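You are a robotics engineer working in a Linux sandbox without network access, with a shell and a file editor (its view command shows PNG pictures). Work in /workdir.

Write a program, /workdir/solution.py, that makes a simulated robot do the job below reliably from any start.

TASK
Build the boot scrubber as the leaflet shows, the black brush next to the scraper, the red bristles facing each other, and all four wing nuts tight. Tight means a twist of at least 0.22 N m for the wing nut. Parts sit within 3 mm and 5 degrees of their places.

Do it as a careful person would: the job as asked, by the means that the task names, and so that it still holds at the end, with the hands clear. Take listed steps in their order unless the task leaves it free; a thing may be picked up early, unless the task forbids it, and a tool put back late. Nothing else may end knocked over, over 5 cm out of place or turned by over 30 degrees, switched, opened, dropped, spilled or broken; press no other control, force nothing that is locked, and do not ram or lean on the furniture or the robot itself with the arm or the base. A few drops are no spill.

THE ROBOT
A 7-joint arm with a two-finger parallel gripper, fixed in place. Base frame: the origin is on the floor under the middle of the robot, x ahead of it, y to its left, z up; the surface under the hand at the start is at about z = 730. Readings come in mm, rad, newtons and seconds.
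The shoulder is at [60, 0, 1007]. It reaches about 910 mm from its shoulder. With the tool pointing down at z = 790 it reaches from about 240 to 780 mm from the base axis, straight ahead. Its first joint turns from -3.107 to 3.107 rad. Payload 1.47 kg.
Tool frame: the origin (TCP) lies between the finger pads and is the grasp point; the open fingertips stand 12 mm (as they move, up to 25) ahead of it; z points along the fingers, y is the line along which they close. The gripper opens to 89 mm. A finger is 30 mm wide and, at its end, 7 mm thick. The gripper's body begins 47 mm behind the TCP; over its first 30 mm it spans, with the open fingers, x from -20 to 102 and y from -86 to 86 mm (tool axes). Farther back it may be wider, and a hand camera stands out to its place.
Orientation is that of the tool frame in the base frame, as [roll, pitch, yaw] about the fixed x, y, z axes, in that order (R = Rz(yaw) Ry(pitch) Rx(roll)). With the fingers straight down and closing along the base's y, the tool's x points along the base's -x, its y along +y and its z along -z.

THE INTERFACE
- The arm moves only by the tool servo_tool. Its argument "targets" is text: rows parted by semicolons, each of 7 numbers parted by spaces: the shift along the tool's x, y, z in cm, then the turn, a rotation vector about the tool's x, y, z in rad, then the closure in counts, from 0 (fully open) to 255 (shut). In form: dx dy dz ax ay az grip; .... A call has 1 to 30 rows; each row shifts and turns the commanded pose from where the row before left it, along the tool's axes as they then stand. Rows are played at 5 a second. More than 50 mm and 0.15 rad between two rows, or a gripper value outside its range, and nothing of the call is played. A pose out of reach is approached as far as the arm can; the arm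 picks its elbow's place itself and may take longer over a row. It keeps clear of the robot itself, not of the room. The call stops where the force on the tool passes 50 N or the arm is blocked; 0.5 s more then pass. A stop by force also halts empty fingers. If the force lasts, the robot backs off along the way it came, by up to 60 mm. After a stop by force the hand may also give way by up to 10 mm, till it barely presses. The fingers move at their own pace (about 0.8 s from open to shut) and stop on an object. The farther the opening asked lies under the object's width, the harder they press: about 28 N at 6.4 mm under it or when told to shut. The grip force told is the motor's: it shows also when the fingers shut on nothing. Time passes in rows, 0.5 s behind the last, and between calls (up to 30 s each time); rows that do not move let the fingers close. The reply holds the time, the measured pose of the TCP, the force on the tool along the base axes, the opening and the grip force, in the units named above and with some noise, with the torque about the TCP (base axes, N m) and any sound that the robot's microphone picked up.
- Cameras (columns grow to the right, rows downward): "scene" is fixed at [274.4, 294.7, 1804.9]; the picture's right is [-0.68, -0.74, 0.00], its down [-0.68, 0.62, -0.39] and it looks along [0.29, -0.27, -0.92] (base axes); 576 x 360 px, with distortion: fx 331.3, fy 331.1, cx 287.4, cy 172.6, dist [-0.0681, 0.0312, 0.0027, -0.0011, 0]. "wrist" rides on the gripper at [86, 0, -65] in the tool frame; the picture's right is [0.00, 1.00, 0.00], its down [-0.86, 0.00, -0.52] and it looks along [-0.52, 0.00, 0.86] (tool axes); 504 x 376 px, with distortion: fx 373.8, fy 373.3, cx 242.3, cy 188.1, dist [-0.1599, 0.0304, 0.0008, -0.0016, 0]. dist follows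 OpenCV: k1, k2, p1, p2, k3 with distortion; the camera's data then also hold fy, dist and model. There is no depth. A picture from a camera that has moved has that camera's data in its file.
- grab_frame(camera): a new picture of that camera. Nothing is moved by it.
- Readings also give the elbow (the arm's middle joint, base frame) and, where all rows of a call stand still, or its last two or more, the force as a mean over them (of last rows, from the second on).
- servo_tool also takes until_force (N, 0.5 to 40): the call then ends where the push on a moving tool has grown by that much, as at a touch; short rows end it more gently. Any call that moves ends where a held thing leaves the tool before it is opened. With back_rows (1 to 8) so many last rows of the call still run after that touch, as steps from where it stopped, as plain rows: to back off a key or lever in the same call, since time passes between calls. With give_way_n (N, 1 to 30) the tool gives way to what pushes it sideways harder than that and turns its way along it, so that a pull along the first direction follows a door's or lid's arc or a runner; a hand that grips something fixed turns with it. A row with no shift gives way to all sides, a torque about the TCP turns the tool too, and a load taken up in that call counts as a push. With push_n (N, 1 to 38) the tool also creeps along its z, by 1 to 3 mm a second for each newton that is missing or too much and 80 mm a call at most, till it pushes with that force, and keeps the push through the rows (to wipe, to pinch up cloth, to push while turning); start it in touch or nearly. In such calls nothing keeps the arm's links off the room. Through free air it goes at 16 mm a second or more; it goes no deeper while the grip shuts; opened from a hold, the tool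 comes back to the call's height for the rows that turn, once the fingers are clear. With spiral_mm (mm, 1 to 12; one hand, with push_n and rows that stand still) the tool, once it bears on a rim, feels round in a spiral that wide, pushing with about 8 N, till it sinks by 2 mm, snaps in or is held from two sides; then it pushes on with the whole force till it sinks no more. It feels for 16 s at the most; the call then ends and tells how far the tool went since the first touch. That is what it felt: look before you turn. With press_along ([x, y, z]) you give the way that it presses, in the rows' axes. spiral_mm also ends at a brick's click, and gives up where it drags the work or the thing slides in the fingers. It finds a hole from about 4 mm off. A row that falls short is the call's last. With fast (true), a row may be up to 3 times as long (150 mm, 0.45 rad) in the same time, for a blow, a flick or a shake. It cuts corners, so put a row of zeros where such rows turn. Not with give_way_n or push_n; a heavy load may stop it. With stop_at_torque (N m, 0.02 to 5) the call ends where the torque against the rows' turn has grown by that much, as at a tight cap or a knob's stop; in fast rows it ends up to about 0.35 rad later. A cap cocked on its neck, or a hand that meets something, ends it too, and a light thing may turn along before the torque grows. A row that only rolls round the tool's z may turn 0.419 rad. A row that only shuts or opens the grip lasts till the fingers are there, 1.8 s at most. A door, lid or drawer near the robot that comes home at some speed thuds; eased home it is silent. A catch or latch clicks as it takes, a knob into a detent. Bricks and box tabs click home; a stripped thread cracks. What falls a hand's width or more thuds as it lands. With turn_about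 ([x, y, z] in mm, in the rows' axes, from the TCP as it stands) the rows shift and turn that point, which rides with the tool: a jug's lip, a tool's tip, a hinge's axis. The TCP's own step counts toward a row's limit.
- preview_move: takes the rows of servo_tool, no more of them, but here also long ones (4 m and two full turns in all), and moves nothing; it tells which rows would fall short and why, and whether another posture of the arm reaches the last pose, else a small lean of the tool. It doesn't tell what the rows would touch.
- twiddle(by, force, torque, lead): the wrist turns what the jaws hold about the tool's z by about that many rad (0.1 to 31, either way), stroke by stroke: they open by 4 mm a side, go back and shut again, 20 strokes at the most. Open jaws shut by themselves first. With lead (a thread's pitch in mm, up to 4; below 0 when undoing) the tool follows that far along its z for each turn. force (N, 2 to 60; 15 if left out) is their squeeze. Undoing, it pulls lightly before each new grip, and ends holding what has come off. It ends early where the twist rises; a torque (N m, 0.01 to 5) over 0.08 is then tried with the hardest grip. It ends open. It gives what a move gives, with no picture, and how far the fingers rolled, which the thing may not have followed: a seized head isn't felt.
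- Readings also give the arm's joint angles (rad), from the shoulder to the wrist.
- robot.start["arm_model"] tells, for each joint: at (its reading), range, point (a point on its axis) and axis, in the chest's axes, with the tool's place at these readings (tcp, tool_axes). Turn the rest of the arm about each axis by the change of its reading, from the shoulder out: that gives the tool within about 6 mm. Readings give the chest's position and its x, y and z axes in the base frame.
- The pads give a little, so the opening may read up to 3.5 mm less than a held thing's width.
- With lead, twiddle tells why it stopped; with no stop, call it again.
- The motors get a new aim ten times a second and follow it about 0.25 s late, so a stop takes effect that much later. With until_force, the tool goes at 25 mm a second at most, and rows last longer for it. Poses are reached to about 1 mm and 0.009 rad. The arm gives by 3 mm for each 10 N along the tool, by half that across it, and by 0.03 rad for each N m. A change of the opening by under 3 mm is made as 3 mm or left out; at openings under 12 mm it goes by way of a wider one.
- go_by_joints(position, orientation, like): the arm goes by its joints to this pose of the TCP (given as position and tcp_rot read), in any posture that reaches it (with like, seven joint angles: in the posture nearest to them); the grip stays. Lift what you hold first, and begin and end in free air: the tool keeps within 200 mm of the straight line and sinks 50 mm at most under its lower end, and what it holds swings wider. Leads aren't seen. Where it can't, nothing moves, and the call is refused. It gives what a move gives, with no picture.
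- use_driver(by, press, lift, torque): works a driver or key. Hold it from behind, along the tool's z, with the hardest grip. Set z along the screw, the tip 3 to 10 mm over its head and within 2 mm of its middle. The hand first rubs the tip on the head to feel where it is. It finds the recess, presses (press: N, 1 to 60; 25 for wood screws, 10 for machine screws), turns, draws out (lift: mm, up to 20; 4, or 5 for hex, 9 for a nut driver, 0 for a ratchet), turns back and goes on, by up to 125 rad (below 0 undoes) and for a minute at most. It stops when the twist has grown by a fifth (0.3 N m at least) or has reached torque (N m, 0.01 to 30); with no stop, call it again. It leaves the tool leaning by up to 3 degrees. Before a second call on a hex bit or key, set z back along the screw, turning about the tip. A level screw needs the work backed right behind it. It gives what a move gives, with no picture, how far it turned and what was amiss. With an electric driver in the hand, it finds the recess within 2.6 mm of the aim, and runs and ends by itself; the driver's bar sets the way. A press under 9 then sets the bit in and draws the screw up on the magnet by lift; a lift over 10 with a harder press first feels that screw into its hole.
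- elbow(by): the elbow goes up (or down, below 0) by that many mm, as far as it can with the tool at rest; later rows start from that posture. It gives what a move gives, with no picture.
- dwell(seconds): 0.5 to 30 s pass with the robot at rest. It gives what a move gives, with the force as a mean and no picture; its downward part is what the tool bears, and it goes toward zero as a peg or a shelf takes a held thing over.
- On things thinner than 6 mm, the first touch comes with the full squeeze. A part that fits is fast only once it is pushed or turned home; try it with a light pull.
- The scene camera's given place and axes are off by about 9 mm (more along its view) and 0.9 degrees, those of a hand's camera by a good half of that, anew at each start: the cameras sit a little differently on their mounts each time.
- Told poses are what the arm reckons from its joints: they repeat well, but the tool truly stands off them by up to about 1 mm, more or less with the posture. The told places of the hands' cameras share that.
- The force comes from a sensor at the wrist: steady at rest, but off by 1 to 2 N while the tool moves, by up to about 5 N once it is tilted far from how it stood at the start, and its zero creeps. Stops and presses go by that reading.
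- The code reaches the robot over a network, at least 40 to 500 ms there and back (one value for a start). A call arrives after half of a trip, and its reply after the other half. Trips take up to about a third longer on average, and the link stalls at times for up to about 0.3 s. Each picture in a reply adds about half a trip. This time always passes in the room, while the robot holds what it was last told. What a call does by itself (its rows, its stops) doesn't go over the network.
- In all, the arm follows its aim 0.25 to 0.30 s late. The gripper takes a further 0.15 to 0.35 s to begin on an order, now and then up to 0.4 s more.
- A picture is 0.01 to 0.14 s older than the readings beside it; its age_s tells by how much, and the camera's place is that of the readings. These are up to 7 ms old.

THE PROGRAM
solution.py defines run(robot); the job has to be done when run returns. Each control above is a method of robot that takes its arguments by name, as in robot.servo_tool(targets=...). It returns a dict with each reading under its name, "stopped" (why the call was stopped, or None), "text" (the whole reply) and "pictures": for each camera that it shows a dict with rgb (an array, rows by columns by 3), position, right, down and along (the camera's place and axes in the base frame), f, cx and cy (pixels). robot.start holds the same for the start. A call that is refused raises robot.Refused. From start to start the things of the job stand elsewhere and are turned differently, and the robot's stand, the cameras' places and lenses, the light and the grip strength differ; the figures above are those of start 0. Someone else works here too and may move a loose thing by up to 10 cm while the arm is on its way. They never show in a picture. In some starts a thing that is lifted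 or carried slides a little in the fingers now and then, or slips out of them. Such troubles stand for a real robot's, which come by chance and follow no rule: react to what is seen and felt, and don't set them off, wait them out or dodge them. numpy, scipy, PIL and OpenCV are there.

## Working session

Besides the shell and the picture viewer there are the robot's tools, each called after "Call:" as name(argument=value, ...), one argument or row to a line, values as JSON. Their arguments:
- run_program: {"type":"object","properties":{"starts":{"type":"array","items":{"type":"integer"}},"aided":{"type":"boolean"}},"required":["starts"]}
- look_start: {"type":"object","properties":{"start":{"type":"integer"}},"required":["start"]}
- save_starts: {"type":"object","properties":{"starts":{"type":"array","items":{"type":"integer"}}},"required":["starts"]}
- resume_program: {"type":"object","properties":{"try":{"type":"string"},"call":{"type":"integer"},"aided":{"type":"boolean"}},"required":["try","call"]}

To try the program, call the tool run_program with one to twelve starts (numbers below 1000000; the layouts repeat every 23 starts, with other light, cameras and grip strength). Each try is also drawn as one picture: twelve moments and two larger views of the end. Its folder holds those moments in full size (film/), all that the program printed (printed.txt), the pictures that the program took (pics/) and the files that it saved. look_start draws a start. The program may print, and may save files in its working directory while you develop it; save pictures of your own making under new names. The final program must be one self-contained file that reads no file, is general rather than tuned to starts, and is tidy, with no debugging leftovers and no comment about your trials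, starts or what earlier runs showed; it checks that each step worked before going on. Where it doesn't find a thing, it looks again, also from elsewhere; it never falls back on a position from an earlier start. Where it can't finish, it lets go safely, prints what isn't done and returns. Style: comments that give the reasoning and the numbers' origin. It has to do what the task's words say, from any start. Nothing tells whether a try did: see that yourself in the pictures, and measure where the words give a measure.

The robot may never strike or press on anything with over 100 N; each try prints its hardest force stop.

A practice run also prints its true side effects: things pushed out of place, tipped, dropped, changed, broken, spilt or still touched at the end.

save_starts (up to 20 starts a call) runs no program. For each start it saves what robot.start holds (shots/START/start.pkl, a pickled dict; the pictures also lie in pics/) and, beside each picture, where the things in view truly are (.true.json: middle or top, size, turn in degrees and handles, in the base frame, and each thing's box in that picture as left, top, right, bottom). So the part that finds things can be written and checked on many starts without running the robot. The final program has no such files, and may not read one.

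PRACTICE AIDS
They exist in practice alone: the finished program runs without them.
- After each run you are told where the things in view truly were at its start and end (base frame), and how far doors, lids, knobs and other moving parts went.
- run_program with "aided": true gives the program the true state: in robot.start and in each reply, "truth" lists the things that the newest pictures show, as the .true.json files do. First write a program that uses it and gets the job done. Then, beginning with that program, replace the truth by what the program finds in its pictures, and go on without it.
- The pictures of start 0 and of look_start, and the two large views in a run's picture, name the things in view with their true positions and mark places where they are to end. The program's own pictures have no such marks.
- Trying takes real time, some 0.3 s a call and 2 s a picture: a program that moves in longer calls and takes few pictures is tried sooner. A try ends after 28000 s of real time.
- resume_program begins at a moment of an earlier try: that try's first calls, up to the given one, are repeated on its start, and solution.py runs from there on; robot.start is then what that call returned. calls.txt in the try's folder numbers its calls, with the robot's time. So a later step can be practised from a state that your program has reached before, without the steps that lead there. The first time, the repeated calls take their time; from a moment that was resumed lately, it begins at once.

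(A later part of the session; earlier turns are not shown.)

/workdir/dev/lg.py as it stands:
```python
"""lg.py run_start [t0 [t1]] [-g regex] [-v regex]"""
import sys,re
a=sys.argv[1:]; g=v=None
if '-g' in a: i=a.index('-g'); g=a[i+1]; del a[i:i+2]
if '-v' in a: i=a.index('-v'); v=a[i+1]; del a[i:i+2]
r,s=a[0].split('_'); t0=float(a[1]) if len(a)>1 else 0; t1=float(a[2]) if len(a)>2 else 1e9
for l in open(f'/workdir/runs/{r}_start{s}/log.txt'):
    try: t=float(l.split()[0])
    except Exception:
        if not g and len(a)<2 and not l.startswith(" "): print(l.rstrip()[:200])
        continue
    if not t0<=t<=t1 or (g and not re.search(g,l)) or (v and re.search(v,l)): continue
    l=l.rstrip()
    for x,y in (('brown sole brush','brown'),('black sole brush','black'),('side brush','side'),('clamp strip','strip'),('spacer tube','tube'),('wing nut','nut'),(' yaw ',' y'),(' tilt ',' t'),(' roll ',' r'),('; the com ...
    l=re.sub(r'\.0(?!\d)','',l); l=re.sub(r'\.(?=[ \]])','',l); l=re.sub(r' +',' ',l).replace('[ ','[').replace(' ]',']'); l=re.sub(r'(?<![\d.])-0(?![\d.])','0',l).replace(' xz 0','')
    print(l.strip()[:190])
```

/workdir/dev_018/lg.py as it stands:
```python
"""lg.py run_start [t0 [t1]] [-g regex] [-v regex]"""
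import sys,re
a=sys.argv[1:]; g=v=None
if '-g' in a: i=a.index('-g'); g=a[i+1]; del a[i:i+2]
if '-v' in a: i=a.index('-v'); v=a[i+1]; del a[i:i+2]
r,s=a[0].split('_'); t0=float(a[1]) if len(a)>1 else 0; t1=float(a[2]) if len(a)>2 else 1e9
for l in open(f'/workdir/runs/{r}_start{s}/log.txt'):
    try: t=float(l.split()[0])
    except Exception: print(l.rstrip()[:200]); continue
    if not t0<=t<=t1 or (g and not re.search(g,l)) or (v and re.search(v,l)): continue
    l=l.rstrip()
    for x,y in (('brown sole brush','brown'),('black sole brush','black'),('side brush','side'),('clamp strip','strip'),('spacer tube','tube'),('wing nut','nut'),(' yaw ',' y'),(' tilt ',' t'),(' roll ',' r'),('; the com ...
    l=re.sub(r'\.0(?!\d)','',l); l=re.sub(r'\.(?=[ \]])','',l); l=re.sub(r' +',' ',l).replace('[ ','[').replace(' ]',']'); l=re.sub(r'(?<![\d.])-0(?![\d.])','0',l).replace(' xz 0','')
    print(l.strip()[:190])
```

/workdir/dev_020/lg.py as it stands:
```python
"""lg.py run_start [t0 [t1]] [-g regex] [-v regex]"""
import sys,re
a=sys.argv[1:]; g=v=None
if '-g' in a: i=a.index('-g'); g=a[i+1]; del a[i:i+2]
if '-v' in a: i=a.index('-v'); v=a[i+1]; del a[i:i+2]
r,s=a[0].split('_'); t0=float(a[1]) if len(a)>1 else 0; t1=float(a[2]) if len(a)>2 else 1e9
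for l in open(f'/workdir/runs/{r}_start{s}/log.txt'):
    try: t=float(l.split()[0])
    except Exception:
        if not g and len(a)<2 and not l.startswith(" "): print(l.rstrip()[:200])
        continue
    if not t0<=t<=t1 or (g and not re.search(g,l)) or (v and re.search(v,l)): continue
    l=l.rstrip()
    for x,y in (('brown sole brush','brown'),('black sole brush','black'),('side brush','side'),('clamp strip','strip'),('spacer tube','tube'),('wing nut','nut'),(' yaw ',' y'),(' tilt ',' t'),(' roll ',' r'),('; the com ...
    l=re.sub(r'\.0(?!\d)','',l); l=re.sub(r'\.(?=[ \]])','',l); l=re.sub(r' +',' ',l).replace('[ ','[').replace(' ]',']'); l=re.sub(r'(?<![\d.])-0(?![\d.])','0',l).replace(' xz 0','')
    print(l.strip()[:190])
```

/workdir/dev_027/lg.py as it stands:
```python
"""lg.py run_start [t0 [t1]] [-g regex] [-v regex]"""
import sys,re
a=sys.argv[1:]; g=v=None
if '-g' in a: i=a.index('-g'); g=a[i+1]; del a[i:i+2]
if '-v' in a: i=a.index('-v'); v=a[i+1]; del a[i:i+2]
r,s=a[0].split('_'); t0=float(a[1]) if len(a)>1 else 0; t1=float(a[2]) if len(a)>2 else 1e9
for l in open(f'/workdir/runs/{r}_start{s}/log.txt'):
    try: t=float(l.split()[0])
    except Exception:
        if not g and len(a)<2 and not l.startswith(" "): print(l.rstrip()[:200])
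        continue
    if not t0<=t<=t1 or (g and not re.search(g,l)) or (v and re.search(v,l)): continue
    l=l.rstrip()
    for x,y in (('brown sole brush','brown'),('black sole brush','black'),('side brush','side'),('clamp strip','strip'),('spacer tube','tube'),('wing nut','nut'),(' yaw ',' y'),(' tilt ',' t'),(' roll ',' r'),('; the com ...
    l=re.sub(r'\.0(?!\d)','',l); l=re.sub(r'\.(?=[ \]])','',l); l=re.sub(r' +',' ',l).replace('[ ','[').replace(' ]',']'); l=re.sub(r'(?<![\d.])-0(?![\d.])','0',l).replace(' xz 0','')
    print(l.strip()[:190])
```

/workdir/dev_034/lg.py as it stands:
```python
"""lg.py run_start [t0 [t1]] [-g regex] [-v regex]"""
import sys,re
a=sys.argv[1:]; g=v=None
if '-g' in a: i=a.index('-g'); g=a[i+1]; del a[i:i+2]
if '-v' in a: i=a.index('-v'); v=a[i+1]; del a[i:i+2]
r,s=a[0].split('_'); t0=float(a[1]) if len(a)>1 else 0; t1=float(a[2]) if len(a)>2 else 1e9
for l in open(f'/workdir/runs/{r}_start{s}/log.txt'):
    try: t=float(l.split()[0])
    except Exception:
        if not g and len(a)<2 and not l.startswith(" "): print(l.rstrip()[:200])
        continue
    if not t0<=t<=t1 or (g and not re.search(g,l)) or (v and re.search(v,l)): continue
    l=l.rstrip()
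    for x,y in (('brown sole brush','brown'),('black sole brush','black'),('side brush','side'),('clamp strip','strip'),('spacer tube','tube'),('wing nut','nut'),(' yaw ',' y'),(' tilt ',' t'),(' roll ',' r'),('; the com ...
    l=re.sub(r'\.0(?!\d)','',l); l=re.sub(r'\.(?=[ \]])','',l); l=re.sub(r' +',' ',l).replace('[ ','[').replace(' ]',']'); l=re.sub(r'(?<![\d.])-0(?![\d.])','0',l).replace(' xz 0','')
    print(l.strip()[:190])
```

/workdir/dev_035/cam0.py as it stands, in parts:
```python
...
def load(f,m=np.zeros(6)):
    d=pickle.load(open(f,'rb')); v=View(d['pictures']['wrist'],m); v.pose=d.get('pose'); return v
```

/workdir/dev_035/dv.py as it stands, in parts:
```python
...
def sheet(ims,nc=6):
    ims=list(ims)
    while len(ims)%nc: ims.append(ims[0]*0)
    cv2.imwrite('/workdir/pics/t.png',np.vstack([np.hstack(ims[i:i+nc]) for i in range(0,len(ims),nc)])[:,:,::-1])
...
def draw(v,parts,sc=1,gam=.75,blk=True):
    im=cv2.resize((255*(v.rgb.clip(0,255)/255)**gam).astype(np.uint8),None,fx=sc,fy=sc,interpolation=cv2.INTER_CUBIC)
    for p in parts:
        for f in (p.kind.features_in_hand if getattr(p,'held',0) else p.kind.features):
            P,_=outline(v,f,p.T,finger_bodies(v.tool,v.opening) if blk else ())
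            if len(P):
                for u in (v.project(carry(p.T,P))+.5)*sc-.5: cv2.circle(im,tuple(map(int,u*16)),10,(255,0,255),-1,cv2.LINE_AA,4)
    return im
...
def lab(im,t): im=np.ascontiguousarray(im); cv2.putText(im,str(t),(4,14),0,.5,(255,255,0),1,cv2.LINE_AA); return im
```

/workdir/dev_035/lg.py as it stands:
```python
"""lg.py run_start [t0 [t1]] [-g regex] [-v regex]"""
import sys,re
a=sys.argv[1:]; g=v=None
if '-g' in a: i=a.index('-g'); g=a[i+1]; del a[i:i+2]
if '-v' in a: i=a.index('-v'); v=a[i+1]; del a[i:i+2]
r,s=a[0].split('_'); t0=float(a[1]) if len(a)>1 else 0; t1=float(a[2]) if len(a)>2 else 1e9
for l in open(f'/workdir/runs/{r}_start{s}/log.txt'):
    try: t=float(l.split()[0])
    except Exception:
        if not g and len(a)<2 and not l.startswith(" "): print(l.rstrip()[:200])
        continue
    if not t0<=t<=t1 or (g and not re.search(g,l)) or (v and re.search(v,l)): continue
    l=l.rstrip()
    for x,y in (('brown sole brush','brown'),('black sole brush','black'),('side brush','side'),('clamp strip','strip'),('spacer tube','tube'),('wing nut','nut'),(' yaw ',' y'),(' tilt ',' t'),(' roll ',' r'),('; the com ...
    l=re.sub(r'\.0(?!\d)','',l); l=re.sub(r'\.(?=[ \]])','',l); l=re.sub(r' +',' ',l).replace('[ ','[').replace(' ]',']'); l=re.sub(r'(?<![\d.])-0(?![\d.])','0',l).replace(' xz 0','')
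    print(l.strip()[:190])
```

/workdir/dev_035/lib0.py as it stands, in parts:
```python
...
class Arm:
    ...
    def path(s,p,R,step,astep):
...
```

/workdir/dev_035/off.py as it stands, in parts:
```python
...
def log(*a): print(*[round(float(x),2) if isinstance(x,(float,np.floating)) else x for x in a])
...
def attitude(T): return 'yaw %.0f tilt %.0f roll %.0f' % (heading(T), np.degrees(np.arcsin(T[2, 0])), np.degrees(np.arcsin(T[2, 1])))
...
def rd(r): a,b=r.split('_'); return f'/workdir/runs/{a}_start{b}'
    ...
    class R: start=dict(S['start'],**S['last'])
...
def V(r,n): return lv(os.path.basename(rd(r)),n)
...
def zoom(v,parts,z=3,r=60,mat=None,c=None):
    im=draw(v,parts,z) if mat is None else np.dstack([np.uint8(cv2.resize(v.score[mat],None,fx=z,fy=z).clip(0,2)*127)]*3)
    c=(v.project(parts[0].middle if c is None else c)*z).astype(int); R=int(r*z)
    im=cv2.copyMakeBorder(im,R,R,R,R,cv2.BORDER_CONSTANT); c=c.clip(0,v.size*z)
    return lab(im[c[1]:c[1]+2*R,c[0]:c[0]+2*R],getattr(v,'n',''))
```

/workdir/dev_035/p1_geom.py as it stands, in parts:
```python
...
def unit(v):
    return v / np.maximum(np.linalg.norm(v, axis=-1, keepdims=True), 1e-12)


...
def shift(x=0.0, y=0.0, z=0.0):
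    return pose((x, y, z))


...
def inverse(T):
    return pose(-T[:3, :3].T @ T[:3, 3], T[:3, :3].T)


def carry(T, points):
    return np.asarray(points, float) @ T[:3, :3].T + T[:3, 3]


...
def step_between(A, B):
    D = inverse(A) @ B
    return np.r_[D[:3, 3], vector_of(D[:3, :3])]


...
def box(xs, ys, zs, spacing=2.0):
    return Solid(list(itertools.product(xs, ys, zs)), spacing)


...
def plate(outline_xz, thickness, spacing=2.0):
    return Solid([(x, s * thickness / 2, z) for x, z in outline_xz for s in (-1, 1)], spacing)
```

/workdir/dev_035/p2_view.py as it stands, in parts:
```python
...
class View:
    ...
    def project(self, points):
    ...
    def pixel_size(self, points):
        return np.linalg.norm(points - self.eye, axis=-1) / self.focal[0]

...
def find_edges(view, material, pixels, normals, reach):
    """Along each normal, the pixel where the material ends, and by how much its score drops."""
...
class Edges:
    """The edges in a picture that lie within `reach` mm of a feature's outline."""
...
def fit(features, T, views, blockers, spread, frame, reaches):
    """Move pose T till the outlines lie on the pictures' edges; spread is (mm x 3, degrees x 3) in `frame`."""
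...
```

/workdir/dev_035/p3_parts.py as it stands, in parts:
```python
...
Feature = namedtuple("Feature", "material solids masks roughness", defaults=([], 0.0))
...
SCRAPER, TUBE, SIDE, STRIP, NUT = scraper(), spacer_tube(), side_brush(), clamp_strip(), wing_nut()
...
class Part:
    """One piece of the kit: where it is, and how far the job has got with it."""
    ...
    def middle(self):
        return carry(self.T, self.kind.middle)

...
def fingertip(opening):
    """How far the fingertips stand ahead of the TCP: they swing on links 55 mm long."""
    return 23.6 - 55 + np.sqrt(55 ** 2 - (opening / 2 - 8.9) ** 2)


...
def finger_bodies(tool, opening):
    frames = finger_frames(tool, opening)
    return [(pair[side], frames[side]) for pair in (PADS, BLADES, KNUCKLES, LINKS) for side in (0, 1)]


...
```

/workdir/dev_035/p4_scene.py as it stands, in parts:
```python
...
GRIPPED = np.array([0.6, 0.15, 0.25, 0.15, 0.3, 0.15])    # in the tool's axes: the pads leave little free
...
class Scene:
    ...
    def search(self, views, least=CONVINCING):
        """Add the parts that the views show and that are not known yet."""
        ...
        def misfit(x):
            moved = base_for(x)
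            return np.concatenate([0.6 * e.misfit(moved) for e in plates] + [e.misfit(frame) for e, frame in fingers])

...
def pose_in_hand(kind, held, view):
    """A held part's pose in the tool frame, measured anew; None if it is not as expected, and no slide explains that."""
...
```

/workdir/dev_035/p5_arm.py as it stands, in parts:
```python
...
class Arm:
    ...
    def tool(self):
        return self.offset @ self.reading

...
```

```bash
cd /workdir/dev; for r in ../runs/0{25,27,30,34,35,37}_start*; do n=$(basename $r | sed 's/_start/_/'); python3 lg.py $n | awk -v n=$n '/fetch /{f=$3} f=="scraper" && /in hand|touch at|firmer|too high|pushed to|spiral/ {print n, $0}' | cut -c1-130 | sed 's/ w [0-9.]* scraper.*//; s/in hand//; s/ f \[.*//' | head -3; done | awk '{$2=""; print}' | paste - - - | expand -t 48
```

```text
025_100  25 [0.1 0 -0.1] [132 0.87]             025_103  22 [-0.1 0 0] [132 0.88]               025_109  26 [0.1 0 0] [132 0.81]
025_110  23 [-0.3 0 0] [132 0.86]               025_111  22 [-0.1 0 -0.1] [132 0.89]            025_112  23 [0.2 0.1 -0.1] [136 0.8]
025_113  23 [0.2 0 0] [130 0.8]                 025_113  touch at -3.06                         025_113  firmer -8.96
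025_92  22 [0.3 0.1 -0.1] [128 0.92]            025_94  23 [-0.1 0 -0.1] [132 0.69]             025_95  23 [-0.1 0 -0.1] [132 0.92]
025_97  23 [-0.3 0 0] [132 0.89]                027_116  24 [-0.1 0.1 -0.1] [130 0.9]           027_119  22 [0.1 0 0] [130 0.89]
027_121  24 [0 0 -0.1] [130 0.83]               027_122  26 DOUBT [0 0 0] [130 0.48 0.52]       027_124  22 [0.2 0.1 -0.1] [132 0.84]
027_125  23 [0.1 0 0] [130 0.94]                027_127  23 [-0.3 0 0] [132 0.97]               027_128  24 [0 0.1 -0.1] [132 0.93]
027_130  19 [-0.1 0.1 -0.1] [130 0.81]          027_135  23 [0 0 0] [136 0.85]                  027_137  23 [-1.2 7.1 0] [130 0.72]
030_184  23 [0 0 -0.1] [132 0.93]               030_184  touch at -2.79                         030_184  firmer -9.69
030_185  52 [0.4 0.1 -0.2] [130 0.79]           030_186  21 DOUBT [0 0 0] [130 0.45 0.46]       030_186  touch at -2.96
030_186  firmer -9.36                           030_187  23 [0.1 0.1 -0.1] [132 0.87]           030_188  22 [0.1 0.1 -0.1] [128 0.94]
030_189  23 [-0.1 0 0] [130 0.91]               030_190  22 [0.1 0 -0.1] [132 0.89]             030_191  22 [0.1 0 0] [130 0.66]
030_192  25 [0 0.1 -0.1] [130 0.69]             030_193  22 [-0.1 0 -0.1] [132 0.85]            030_194  22 [0.1 0 -0.1] [132 0.87]
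030_194  touch at -2.59                         030_194  firmer -8.89                           030_196  22 [0 0 -0.1] [132 0.86]
034_241  25 [0.2 0 0] [134 0.61]                034_243  25 [0 0 -0.1] [136 0.9]                034_244  26 [-0.1 0 0] [132 0.69]
034_245  22 [0.3 5.4 -0.1] [130 0.73]           034_245  touch at -1.1                          034_245  firmer -9.7
034_246  19 [0 0 -0.1] [132 0.88]               034_247  34 [-0.1 0 0] [132 0.84]               034_248  27 [0 0 0] [136 0.8]
034_249  25 [-0.7 7.6 0] [130 0.84]             034_250  23 [0.2 0.1 -0.1] [130 0.81]           034_251  23 [0.1 0.1 -0.1] [132 0.89]
034_252  27 [0.1 0 0] [130 0.91]                034_252  touch at -3.01                         034_252  firmer -9.31
034_254  36 [0 0 -0.1] [130 0.86]               035_299  23 [-0.1 0 0] [130 0.76]               035_300  28 [0.2 5.5 -0.1] [130 0.76]
035_301  30 [-0.3 0 0] [132 0.73]               035_302  43 [-0.2 0 0] [132 0.92]               035_303  22 [0 0.1 -0.1] [128 0.91]
035_304  24 [0.1 0 -0.1] [132 0.88]             035_305  22 [0.1 0 -0.1] [132 0.82]             035_306  23 [-2.1 9.7 0] [132 0.81]
035_307  26 [-0.2 0 0] [134 0.92]               035_308  22 [0.1 0 -0.1] [136 0.75]             035_309  23 [-0.1 0 0] [132 0.86]
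035_311  22 [0.1 0 -0.1] [130 0.91]             037_1012  23 [-0.1 0 -0.1] [132 0.89]           037_1013  22 [-0.3 0 0] [132 0.85]
037_1014  22 [-0.4 0 0] [132 0.79]              037_1014  touch at 1.24                         037_1014  firmer -9.66
037_1015  22 [0.2 0.1 -0.1] [132 0.92]          037_1016  32 [0.1 0.1 -0.1] [136 0.91]          037_1017  25 [-0.1 0 0] [130 0.86]
037_1018  24 [0.1 0 -0.1] [136 0.86]            037_1019  46 [0 0 0] [134 0.51]                 037_1019  touch at -0.75
037_1019  firmer -6.25                          037_1020  25 [-0.1 0 -0.1] [132 0.85]           037_1021  23 [0.1 0 0] [130 0.66]
037_1022  28 [-0.1 0 -0.1] [136 0.87]           037_1023  23 [0.2 0 -0.1] [130 0.7]             
```

```bash
cd /workdir/dev; cat > e1.py <<'E'
from off import *
ims=[]
for r,n in (('037_1019',45),('037_1019',46),('037_1014',21),('037_1014',22),('037_1021',22),('037_1021',23)):
    v=V(r,n); ps=[p for p in v.parts if p.kind is SCRAPER]
    im=draw(v,ps,3)[0:800,620:880]; raw=draw(v,[],3)[0:800,690:830]
    ims.append(lab(np.hstack([im[:,70:210],raw]),f'{r}:{n}'))
    print(r,n,(inverse(v.tool)@ps[0].T)[:3,3], attitude(v.tool), v.tool[:3,3], ps[0].T[:3,3])
sheet(ims,6)
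E
python3 e1.py
```

```text
037_1019 45 [-14.19   1.09  87.76] yaw 90 tilt 10 roll -0 [ 572.84 -258.51  829.63] [ 573.81 -257.57  740.73]
037_1019 46 [-6.38 -0.06 50.27] yaw 90 tilt 10 roll 0 [576.65  37.6  911.52] [576.6   39.8  860.89]
037_1014 21 [-13.07  -0.13  87.72] yaw 90 tilt 10 roll 0 [ 574.31 -260.49  829.5 ] [ 574.36 -258.66  740.83]
037_1014 22 [-7.22 -0.05 49.69] yaw 90 tilt 10 roll 0 [576.81  39.78 911.44] [576.78  40.96 861.24]
037_1021 22 [-5.96 -1.16 86.77] yaw -90 tilt 5 roll 0 [ 571.44 -308.27  827.37] [ 572.56 -309.88  740.41]
037_1021 23 [-3.28  0.09 49.39] yaw -90 tilt 5 roll 0 [573.85  -8.64 910.3 ] [573.72  -9.7  860.82]
```

View /workdir/pics/t.png

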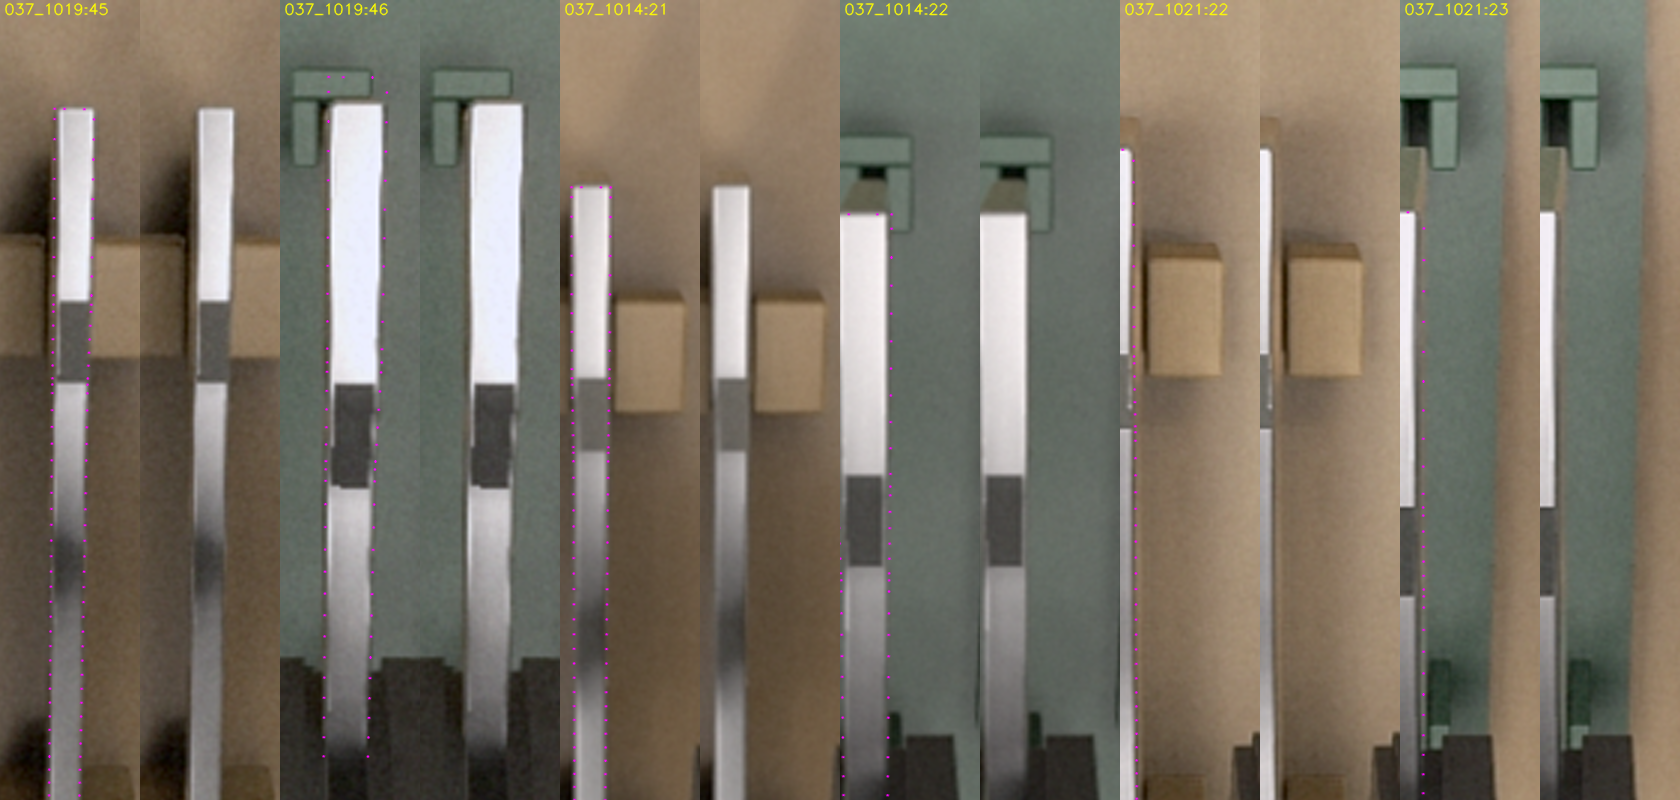

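```bash
cd /workdir/dev; sed -n '/^class Edges/,/^def fit/p' p2_view.py; sed -n '/^def outline/,/^class Edges/p' p2_view.py; grep -n '"steel"' p2_view.py; for r in 025_113 030_184 030_186 030_194 034_245 034_252 037_1014 037_1019; do python3 lg.py $r | awk '/fetch /{f=$3} f=="scraper" && /firmer/ {print $1; exit}' | while read t; do grep -B2 -A1 " $t servo" ../runs/${r/_/_start}/trace.txt | sed 's/ w [0-9].*q \[[^]]*\]//' | cut -c1-130; done; echo; done
```

```text
class Edges:
    """The edges in a picture that lie within `reach` mm of a feature's outline."""

    def __init__(self, view, feature, T, blockers, reach):
        self.view = view
        self.points, self.normals = outline(view, feature, T, blockers)
        self.pixels, self.noise = np.zeros((0, 2)), 1.0
        if len(self.points):
            size = np.median(view.pixel_size(carry(T, self.points)))
            reach = np.clip(max(reach, 2 * feature.roughness) / size, 2, 40)
            pixels, drop = find_edges(view, feature.material, view.project(carry(T, self.points)), self.normals, reach)
            clear = drop > 0.35
            self.points, self.normals, self.pixels = self.points[clear], self.normals[clear], pixels[clear]
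            self.noise = reach / 4

    def misfit(self, T):
        return ((self.view.project(carry(T, self.points)) - self.pixels) * self.normals).sum(1) / self.noise


def robust_steps(misfit, x, spread, rounds=3):
    """Gauss-Newton with Cauchy weights, and a prior of the given spread round x = 0."""
    for _ in range(rounds):
        r = misfit(x)
        J = np.stack([(misfit(x + d) - r) * 1e3 for d in np.diag(spread * 1e-3)], 1)
        weight = 0.25 / (1 + r * r)    # neighbouring edge points err together, so each counts a quarter
        x = x - spread * np.linalg.solve(J.T @ (J * weight[:, None]) + np.eye(len(x)), J.T @ (weight * r) + x / spread)
    return x


def fit(features, T, views, blockers, spread, frame, reaches):
def outline(view, feature, T, blockers=()):
    """The visible outline of a feature at pose T: points in its frame, outward normals in the picture."""
    eye, own = carry(inverse(T), view.eye), [(s, T) for s in feature.solids + feature.masks]
    found = []
    for k, solid in enumerate(feature.solids):
        rim = solid.on_outline(eye)
        points, tangents = solid.points[rim], solid.tangents[rim]
        out = unit(np.cross(tangents, points - eye))
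        out *= np.sign((out * (points - solid.middle)).sum(1))[:, None]
        pixels = view.project(carry(T, points))
        normals = unit(view.project(carry(T, points + 0.1 * tangents)) - pixels)[:, ::-1] * (1, -1)
        out *= 2.5 * view.pixel_size(carry(T, points))[:, None]
        beside = carry(T, points + out)
        normals *= np.sign((normals * (view.project(beside) - pixels)).sum(1))[:, None]
        keep = view.within(pixels, 4) & ~hidden(view, beside, own[:k] + own[k + 1:], np.inf)
        keep &= ~hidden(view, beside, blockers, 1.0) & ~hidden(view, carry(T, points - out), blockers)
        found.append((points[keep], normals[keep]))
    return [np.concatenate(column) for column in zip(*found)]


def find_edges(view, material, pixels, normals, reach):
    """Along each normal, the pixel where the material ends, and by how much its score drops."""
    steps = np.arange(-reach - 2, reach + 2.25, 0.5)
    profile = view.sample(view.score[material], pixels[:, None] + steps[:, None] * normals[:, None])
    drop = (profile[:, :-8] + profile[:, 2:-6] - profile[:, 6:-2] - profile[:, 8:]) / 2
    steps = steps[4:-4]
    best = (drop * (1 - 0.5 * (steps / reach) ** 2)).argmax(1)
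    offset = steps[best]
    # The scores saturate, so the edge is refined to where the two sides' colours mix by half.
    near = np.arange(-2.5, 2.75, 0.5)
    for _ in range(2):
        colours = view.sample(view.rgb, pixels[:, None] + (offset[:, None] + near)[..., None] * normals[:, None])
        inner, outer = colours[:, :2].mean(1, keepdims=True), colours[:, -2:].mean(1, keepdims=True)
        share = ((colours - outer) * (inner - outer)).sum(2) / (((inner - outer) ** 2).sum(2) + 1e-3)
        offset = offset + np.clip((np.clip(share, 0, 1).mean(1) - 0.5) * 5.5, -1, 1)
    edges = pixels + offset[:, None] * normals
    return edges, drop[np.arange(len(best)), best] * view.within(edges, 3)


class Edges:
53:            "steel": steel,
104 202.7 servo_tool 3 {'until_force': 5} [575.3, -7.4, 830.8] f [0.2, -0.2, -1.6] t [0.04, 0.03, 0.0]  []
105 205.1 servo_tool 10 {'until_force': 3} [575.1, -7.5, 824.7] f [0.2, -0.3, -1.7] t [0.06, 0.03, -0.01] stopped in row 9: the fo
106 207.1 servo_tool 6 {'until_force': 7} [575.0, -7.3, 818.8] f [0.6, -1.4, -1.9] t [-0.03, 0.04, -0.02]  []
107 209.0 servo_tool 6 {'until_force': 14} [575.1, -7.4, 798.9] f [0.1, -0.3, -1.5] t [0.06, 0.01, 0.0]  []

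103 219.9 servo_tool 3 {'until_force': 5} [575.7, -7.5, 833.7] f [0.6, 0.5, -2.0] t [-0.08, 0.08, 0.01]  []
104 222.6 servo_tool 10 {'until_force': 3} [575.7, -7.1, 827.1] f [0.2, 0.4, -1.9] t [-0.05, 0.05, 0.01] stopped in row 10: the fo
105 224.8 servo_tool 7 {'until_force': 7} [575.7, -7.4, 820.2] f [0.2, 0.3, -2.0] t [-0.06, 0.04, 0.01]  []
106 226.8 servo_tool 6 {'until_force': 14} [575.6, -7.4, 800.5] f [-1.1, -0.2, -1.0] t [-0.13, 0.12, -0.1]  []

87 174.6 servo_tool 3 {'until_force': 5} [574.7, 39.0, 832.8] f [-0.1, 0.1, -1.5] t [-0.04, -0.01, 0.01]  []
88 177.2 servo_tool 10 {'until_force': 3} [574.3, 38.4, 826.2] f [0.0, 0.1, -1.4] t [-0.05, 0.02, 0.01] stopped in row 10: the for
89 179.3 servo_tool 7 {'until_force': 7} [574.7, 38.5, 819.8] f [-0.1, 0.1, -1.4] t [-0.04, -0.01, 0.02]  []
90 181.2 servo_tool 6 {'until_force': 14} [575.2, 38.6, 799.4] f [-0.2, 0.1, -1.6] t [-0.03, -0.05, 0.0]  []

97 184.2 servo_tool 3 {'until_force': 5} [574.8, -57.5, 828.4] f [0.2, -0.3, -1.9] t [0.03, 0.03, 0.01]  []
98 186.9 servo_tool 10 {'until_force': 3} [574.3, -57.9, 823.3] f [0.0, -0.5, -1.4] t [-0.03, -0.01, 0.01] stopped in row 10: the 
99 188.9 servo_tool 7 {'until_force': 7} [574.7, -58.3, 817.0] f [0.3, -3.4, -0.9] t [-0.03, -0.02, -0.02]  []
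100 190.7 servo_tool 6 {'until_force': 14} [575.0, -58.3, 797.7] f [0.1, -3.5, -0.5] t [-0.1, -0.02, -0.01]  []

90 221.9 servo_tool 3 {'until_force': 5} [575.3, -57.6, 836.9] f [-0.7, 0.0, -2.0] t [-0.01, -0.1, -0.01]  []
91 224.4 servo_tool 10 {'until_force': 3} [575.6, -57.8, 832.6] f [-0.5, -0.2, -1.9] t [0.01, -0.08, 0.01] stopped in row 8: the f
92 226.9 servo_tool 8 {'until_force': 7} [575.4, -58.3, 824.0] f [-0.1, -2.0, -1.8] t [-0.04, 0.02, 0.02]  []
93 229.2 servo_tool 7 {'until_force': 14} [575.7, -58.2, 804.6] f [-4.2, -1.2, 8.7] t [0.05, 0.09, 0.03]  []

115 219.7 servo_tool 3 {'until_force': 5} [575.3, -57.4, 831.7] f [0.9, -0.5, -2.0] t [0.06, 0.12, -0.03]  []
116 222.3 servo_tool 10 {'until_force': 3} [575.1, -57.3, 825.4] f [0.6, -0.9, -1.7] t [0.03, 0.12, -0.05] stopped in row 10: the 
117 224.3 servo_tool 7 {'until_force': 7} [575.1, -57.5, 819.1] f [-1.0, -3.0, -0.6] t [0.01, 0.13, -0.03]  []
118 226.2 servo_tool 6 {'until_force': 14} [575.2, -57.4, 798.2] f [0.4, -3.8, -1.3] t [-0.07, 0.07, -0.02]  []

99 203.4 servo_tool 3 {'until_force': 5} [575.8, 40.4, 831.6] f [0.2, -0.2, -1.4] t [0.01, 0.02, 0.0]  []
100 205.0 servo_tool 10 {'until_force': 3} [575.2, 40.2, 829.6] f [0.2, -0.1, -1.6] t [0.01, 0.02, 0.0] stopped in row 5: the forc
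101 207.9 servo_tool 11 {'until_force': 7} [575.3, 40.2, 818.7] f [-0.1, 0.0, -1.5] t [-0.01, 0.02, -0.02]  []
102 209.9 servo_tool 6 {'until_force': 14} [575.3, 40.0, 801.5] f [-2.6, -0.1, 3.7] t [-0.14, 0.06, -0.03]  []

201 402.6 servo_tool 3 {'until_force': 5} [574.4, 36.3, 832.0] f [-0.5, 0.4, -1.4] t [-0.06, -0.08, -0.01]  []
202 404.9 servo_tool 10 {'until_force': 3} [574.7, 35.8, 828.3] f [-0.1, 0.3, -1.8] t [-0.07, -0.02, -0.01] stopped in row 8: the 
203 407.4 servo_tool 9 {'until_force': 7} [575.3, 37.2, 822.8] f [-0.1, 2.0, 2.2] t [-0.21, -0.08, 0.01]  []
204 409.2 servo_tool 5 {'until_force': 14} [575.2, 36.3, 812.0] f [-1.3, 0.0, 1.1] t [0.06, -0.09, -0.04] stopped in row 5: the fo
Traceback (most recent call last):
  File "/workdir/dev/lg.py", line 16, in <module>
    print(l.strip()[:190])
    ~~~~~^^^^^^^^^^^^^^^^^
BrokenPipeError: [Errno 32] Broken pipe
Traceback (most recent call last):
  File "/workdir/dev/lg.py", line 16, in <module>
    print(l.strip()[:190])
    ~~~~~^^^^^^^^^^^^^^^^^
BrokenPipeError: [Errno 32] Broken pipe
Traceback (most recent call last):
  File "/workdir/dev/lg.py", line 16, in <module>
    print(l.strip()[:190])
    ~~~~~^^^^^^^^^^^^^^^^^
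BrokenPipeError: [Errno 32] Broken pipe
Traceback (most recent call last):
  File "/workdir/dev/lg.py", line 16, in <module>
    print(l.strip()[:190])
    ~~~~~^^^^^^^^^^^^^^^^^
BrokenPipeError: [Errno 32] Broken pipe
Traceback (most recent call last):
  File "/workdir/dev/lg.py", line 16, in <module>
    print(l.strip()[:190])
    ~~~~~^^^^^^^^^^^^^^^^^
BrokenPipeError: [Errno 32] Broken pipe
Traceback (most recent call last):
  File "/workdir/dev/lg.py", line 16, in <module>
    print(l.strip()[:190])
    ~~~~~^^^^^^^^^^^^^^^^^
BrokenPipeError: [Errno 32] Broken pipe
Traceback (most recent call last):
  File "/workdir/dev/lg.py", line 16, in <module>
    print(l.strip()[:190])
    ~~~~~^^^^^^^^^^^^^^^^^
BrokenPipeError: [Errno 32] Broken pipe
Exception ignored on flushing sys.stdout:
BrokenPipeError: [Errno 32] Broken pipe
```

```bash
cd /workdir/dev; cat > e1.py <<'E'
from off import *
import re
L=[]
for d in sorted(glob.glob('/workdir/runs/0[23][0-9]_start*')):
    r=os.path.basename(d).replace('_start','_')
    if int(r[:3]) not in (25,27,30,34,35,37): continue
    m=re.search(r'in hand (\d+) .*scraper \[',open(d+'/log.txt').read())
    if m and os.path.exists(f'{d}/v{int(m[1]):03d}.pkl'): L.append((r,int(m[1])))
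pickle.dump(L,open('scr.pkl','wb'))
out=[]
for r,n in L:
    v=V(r,n); p=v.parts[0]; kind=SCRAPER
    fingers, pads = [finger_bodies(v.tool, v.opening)], shift(z=fingertip(v.opening) - 5)
    row=[]
    for k,reaches in ((2.5,(3,2,1,.6)),(5,(4,3,2,1,.6))):
        T=fit(kind.features_in_hand,p.T,[v],fingers,GRIPPED*(k,1,1,1,1,1),v.tool@pads,reaches)
        row.append(step_between(p.T,T)[0])
    out.append(f'{r}:{n} {row[0]:.1f} {row[1]:.1f}')
for i in range(0,len(out),5): print(' | '.join(out[i:i+5]))
E
python3 e1.py
```

```text
025_100:25 -0.0 -0.0 | 025_103:22 -0.3 -0.4 | 025_109:26 0.0 0.0 | 025_110:23 1.0 1.3 | 025_111:22 0.1 0.1
025_112:23 0.1 0.1 | 025_113:23 -0.0 -0.0 | 025_92:22 -0.0 -0.1 | 025_94:23 -0.1 -0.1 | 025_95:23 0.0 0.0
025_97:23 0.6 -0.4 | 027_116:24 0.1 0.1 | 027_119:22 0.0 0.0 | 027_121:24 0.1 0.1 | 027_122:26 -0.1 -0.1
027_124:22 0.1 0.1 | 027_125:23 -0.0 -0.0 | 027_127:23 0.1 0.1 | 027_128:24 0.1 0.1 | 027_130:19 0.1 0.1
027_135:23 -0.0 -0.0 | 027_137:23 0.7 1.1 | 030_184:23 0.0 0.0 | 030_185:52 0.1 0.1 | 030_186:21 -0.3 -0.3
030_187:23 0.0 0.0 | 030_188:22 0.0 -0.0 | 030_189:23 0.1 0.1 | 030_190:22 0.1 0.1 | 030_191:22 0.0 0.1
030_192:25 -0.1 -0.1 | 030_193:22 0.1 0.1 | 030_194:22 0.1 0.1 | 030_196:22 0.0 0.0 | 034_241:25 -0.4 -0.5
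034_243:25 0.1 0.1 | 034_244:26 -0.1 -0.1 | 034_245:22 0.0 0.0 | 034_246:19 0.1 0.1 | 034_247:34 0.1 0.1
034_248:27 0.1 0.1 | 034_249:25 0.0 0.0 | 034_250:23 0.1 0.1 | 034_251:23 0.0 0.0 | 034_252:27 0.0 -0.1
034_254:36 0.1 0.1 | 035_299:23 0.1 0.1 | 035_300:28 0.1 0.1 | 035_301:30 -0.1 -0.1 | 035_302:43 0.1 0.1
035_303:22 0.1 0.1 | 035_304:24 -0.3 -0.3 | 035_305:22 0.0 -0.0 | 035_306:23 -0.2 -0.2 | 035_307:26 -0.0 -0.0
035_308:22 0.1 0.1 | 035_309:23 0.1 0.1 | 035_311:22 0.0 0.0 | 037_1012:23 0.1 0.1 | 037_1013:22 0.1 0.1
037_1014:22 -0.1 -0.1 | 037_1015:22 0.0 0.0 | 037_1016:32 0.1 0.1 | 037_1017:25 0.0 0.1 | 037_1018:24 0.0 0.0
037_1019:46 -1.6 -1.8 | 037_1020:25 -0.1 -0.1 | 037_1021:23 -0.0 -0.0 | 037_1022:28 0.1 0.1 | 037_1023:23 0.0 0.0
```

```bash
cd /workdir/dev; cat > e2.py <<'E'
from off import *
ims=[]
for r,n in (('025_110',23),('025_97',23),('027_137',23),('037_1019',46),('034_241',25),('035_304',24)):
    v=V(r,n); p=v.parts[0]; kind=SCRAPER
    fingers, pads = [finger_bodies(v.tool, v.opening)], shift(z=fingertip(v.opening) - 5)
    q=Part(kind,fit(kind.features_in_hand,p.T,[v],fingers,GRIPPED*(2.5,1,1,1,1,1),v.tool@pads,(3,2,1,.6)))
    c=carry(p.T,(70 if (inverse(v.tool)@p.T)[0,0]>0 else -70,0,50))
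    a=zoom(v,[p],5,26,c=c); b=zoom(v,[q],5,26,c=c); s=zoom(v,[q],5,26,'steel',c=c)
    ims.append(lab(np.vstack([a,b,s]),f'      {r}'))
sheet(ims,6)
E
python3 e2.py
```

```text
(no output)
```

View /workdir/pics/t.png

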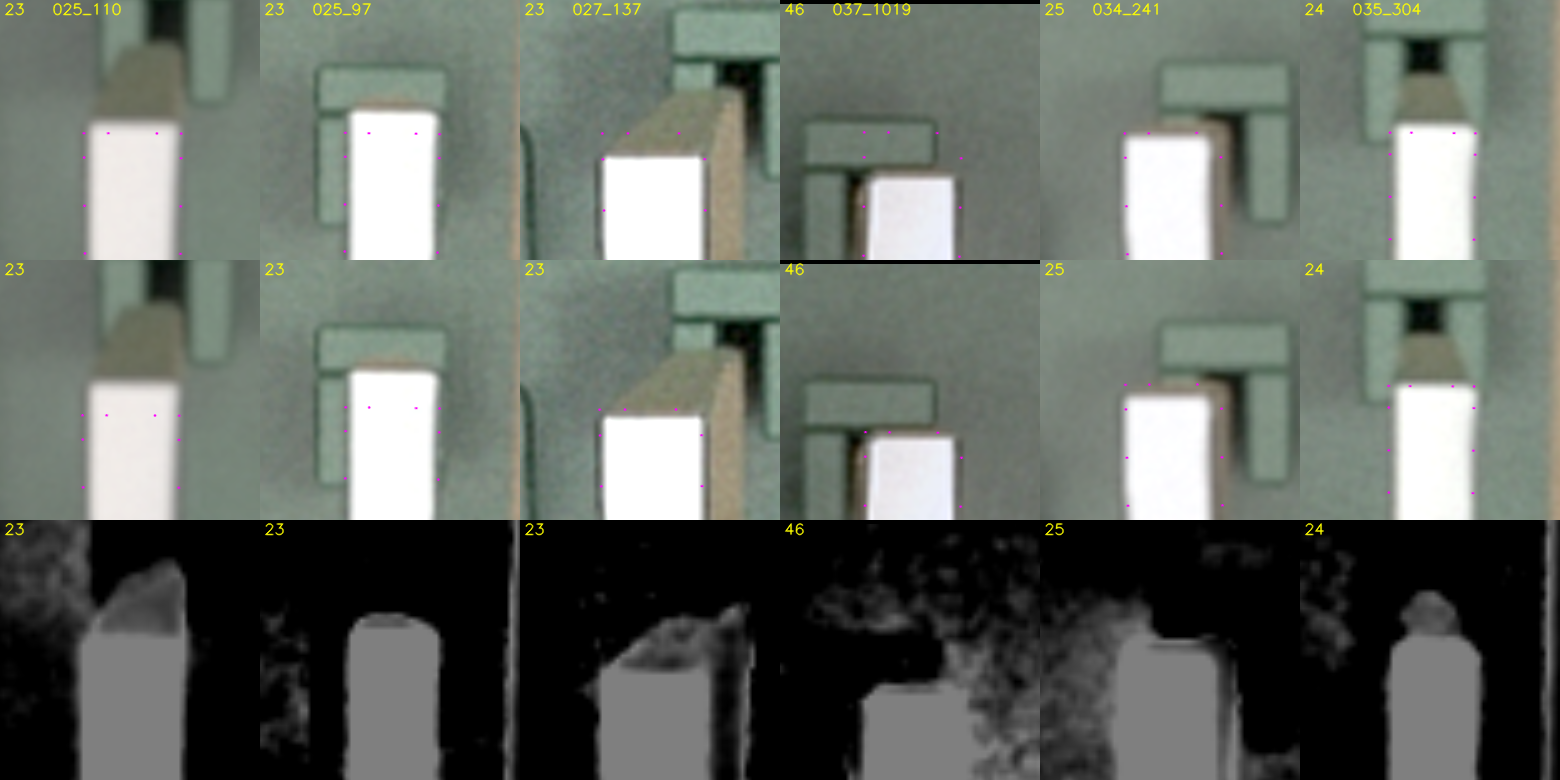

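```bash
cd /workdir/dev; sed -n '/^class Solid/,/^def cylinder/p' p1_geom.py | head -70; grep -n -A6 "^def plate" p[13]*.py; cat > e2.py <<'E'
from off import *
L=pickle.load(open('scr.pkl','rb')); W=[]
for r,n in L:
    row=[]
    for k in (n,):
        v=V(r,k); p=[q for q in v.parts if q.kind is SCRAPER][0]
        e=Edges(v,SCRAPER.features[0],p.T,finger_bodies(v.tool,v.opening),1.0)
        m=e.misfit(p.T)*e.noise*v.pixel_size(carry(p.T,e.points))
        side=abs(e.normals[:,0])>0.9
        far=abs(e.points[:,0])>50
        row+=[np.median(m[side&(e.points[:,1]>0)&s])+np.median(m[side&(e.points[:,1]<0)&s]) for s in (far,~far)]
    W.append(row)
W=np.array(W); print(np.nanpercentile(W,(5,25,50,75,95),axis=0))
E
python3 e2.py 2>&1 | tail -6
```

```text
class Solid:
    """A convex body, with points strung along its edges for outlines and clearances."""

    def __init__(self, corners, spacing=2.0):
        hull = ConvexHull(np.array(corners, float))
        self.corners, self.middle, self.spacing = hull.points, hull.points.mean(0), spacing
        self.radius = np.linalg.norm(self.corners - self.middle, axis=1).max()
        self.planes = np.unique(hull.equations.round(6), axis=0)
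        samples = []
        for face, (triangle, neighbours) in enumerate(zip(hull.simplices, hull.neighbors)):
            for k, other in enumerate(neighbours):
                if other > face and hull.equations[face, :3] @ hull.equations[other, :3] < 0.9999:
                    a, b = np.delete(triangle, k)
                    count = max(1, round(np.linalg.norm(hull.points[a] - hull.points[b]) / spacing))
                    samples += [(a, b, face, other, (i + 0.5) / count) for i in range(count)]
        samples = np.array(samples)
        a, b, left, right = samples[:, :4].astype(int).T
        self.ends = a, b, samples[:, 4:]  #DEV
        self.points = hull.points[a] + samples[:, 4:] * (hull.points[b] - hull.points[a])
        self.tangents = unit(hull.points[b] - hull.points[a])
        self.faces = hull.equations[left], hull.equations[right]

    def on_outline(self, eye):
        left, right = (face[:, :3] @ eye + face[:, 3] > 0 for face in self.faces)
        return left != right

    def entry(self, eye, points):
        """Where the rays from the eye enter the body (1 = at the point; inf = they miss)."""
        slope = (points - eye) @ self.planes[:, :3].T
        t = -(self.planes[:, :3] @ eye + self.planes[:, 3]) / np.where(abs(slope) < 1e-9, 1e-9, slope)
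        near, far = np.where(slope < 0, t, 0).max(1), np.where(slope >= 0, t, np.inf).min(1)
        return np.where(near < far, near, np.inf)

    def gap(self, points):
        """A lower bound of each point's distance from the body; negative inside."""
        return (points @ self.planes[:, :3].T + self.planes[:, 3]).max(1)


def box(xs, ys, zs, spacing=2.0):
    return Solid(list(itertools.product(xs, ys, zs)), spacing)


def ring(radius, z, x=0.0, y=0.0, sides=24):
    angles = np.arange(sides) * 2 * np.pi / sides
    return [(x + radius * np.cos(a), y + radius * np.sin(a), z) for a in angles]


def cylinder(radius, zs, x=0.0, y=0.0, sides=24, spacing=2.0):
p1_geom.py:142:def plate(outline_xz, thickness, spacing=2.0):
p1_geom.py-143-    return Solid([(x, s * thickness / 2, z) for x, z in outline_xz for s in (-1, 1)], spacing)
p1_geom.py-144-
p1_geom.py-145-
[[-0.17 -0.18]
 [ 0.34  0.14]
 [ 0.52  0.32]
 [ 0.61  0.45]
 [ 0.69  0.57]]
```

```bash
cd /workdir/dev; cat > e2.py <<'E'
from off import *
import re, dv
from multiprocessing import Pool
L=pickle.load(open('scr.pkl','rb'))
top = [(-70, 50), (-50, 50), (-40, 44), (40, 44), (50, 50), (70, 50)]
def feats(w,tips):
    edge = [plate([a, b, (b[0], b[1] - 0.05), (a[0], a[1] - 0.05)], w) for a, b in zip(top, top[1:])]
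    edge.sort(key=lambda s: abs(s.middle[0]))
    F=[Feature("steel", edge)]
    if tips: F.append(Feature("steel",[box((69*s,70*s),(-1.2,1.2),(49.95,50),tips) for s in (-1,1)],edge))
    return F
def end_off(v,T):
    s=1 if (inverse(v.tool)@T)[0,0]>0 else -1
    P=carry(T,[(70*s,y,50) for y in (-.6,0,.6)]); px=v.project(P); nrm=unit(v.project(P+T[:3,0]*s*.1)-px)
    e,d=find_edges(v,'light',px,nrm,14)
    return np.median(((e-px)*nrm).sum(1))/np.linalg.norm(v.project(P[1]+T[:3,0]*s*.1)-px[1])*.1
def one(a):
    r,n=a; v=V(r,n); p=v.parts[0]
    m=re.search(r'in hand %d (DOUBT)? *\[([^]]*)\]'%n,open(rd(r)+'/log.txt').read()); d=np.array(m[2].split(),float)
    held=shift(-d[0],0,-d[1])@inverse(v.tool)@p.T
    tr=[t for t in (v.truth or []) if 'scraper' in t['name']]
    tz=(carry(v.tool@held,SCRAPER.middle)[2]-tr[0]['centre'][2]) if tr else np.nan
    row=[tz,end_off(v,v.tool@held)]
    for w,tips,k in CFG:
        SCRAPER.features_in_hand=feats(w,tips); dv.GRIPPED=np.array([0.6*k, 0.15, 0.25, 0.15, 0.3, 0.15])
        H=dv.pose_in_hand(SCRAPER,held,v); ok=H is not None; H=H if ok else held
        row+=[(v.tool@held-v.tool@H)[2,3],end_off(v,v.tool@H),max(v.rating[1:])*(1 if ok else -1)]
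    return row
CFG=[(4,0,1),(3.5,0,2.5),(3.5,.3,2.5)]
if __name__=='__main__':
    with Pool(2) as p: R=np.array(p.map(one,L))
    for (r,n),row in zip(L,R):
        if abs(row[0]+0.6)>2 or abs(row[[1,2,3,5,6,8,9]]).max()>.45 or row[[4,7,10]].min()<.62: print(f'{r:9s}',' '.join(f'{x:5.1f}' if i%3!=1 or i<2 else f'{x:5.2f} |' for i,x in enumerate(row)))
    print(np.nanmedian(R,0), np.sqrt((R[:,[1,3,6,9]]**2).mean(0)))
E
python3 e2.py 2>&1 | tail -50
```

```text
multiprocessing.pool.RemoteTraceback: 
"""
Traceback (most recent call last):
  File "/workdir/dev/e2.py", line 23, in one
    row=[tz,end_off(v,v.tool@held)]
            ~~~~~~~^^^^^^^^^^^^^^^
  File "/workdir/dev/e2.py", line 15, in end_off
    e,d=find_edges(v,'light',px,nrm,14)
        ~~~~~~~~~~^^^^^^^^^^^^^^^^^^^^^
  File "/workdir/dev/p2_view.py", line 142, in find_edges
    profile = view.sample(view.score[material], pixels[:, None] + steps[:, None] * normals[:, None])
                          ~~~~~~~~~~^^^^^^^^^^
KeyError: 'light'
"""

The above exception was the direct cause of the following exception:

Traceback (most recent call last):
  File "/workdir/dev/e2.py", line 31, in <module>
    with Pool(2) as p: R=np.array(p.map(one,L))
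                                  ~~~~~^^^^^^^
KeyError: 'light'
```

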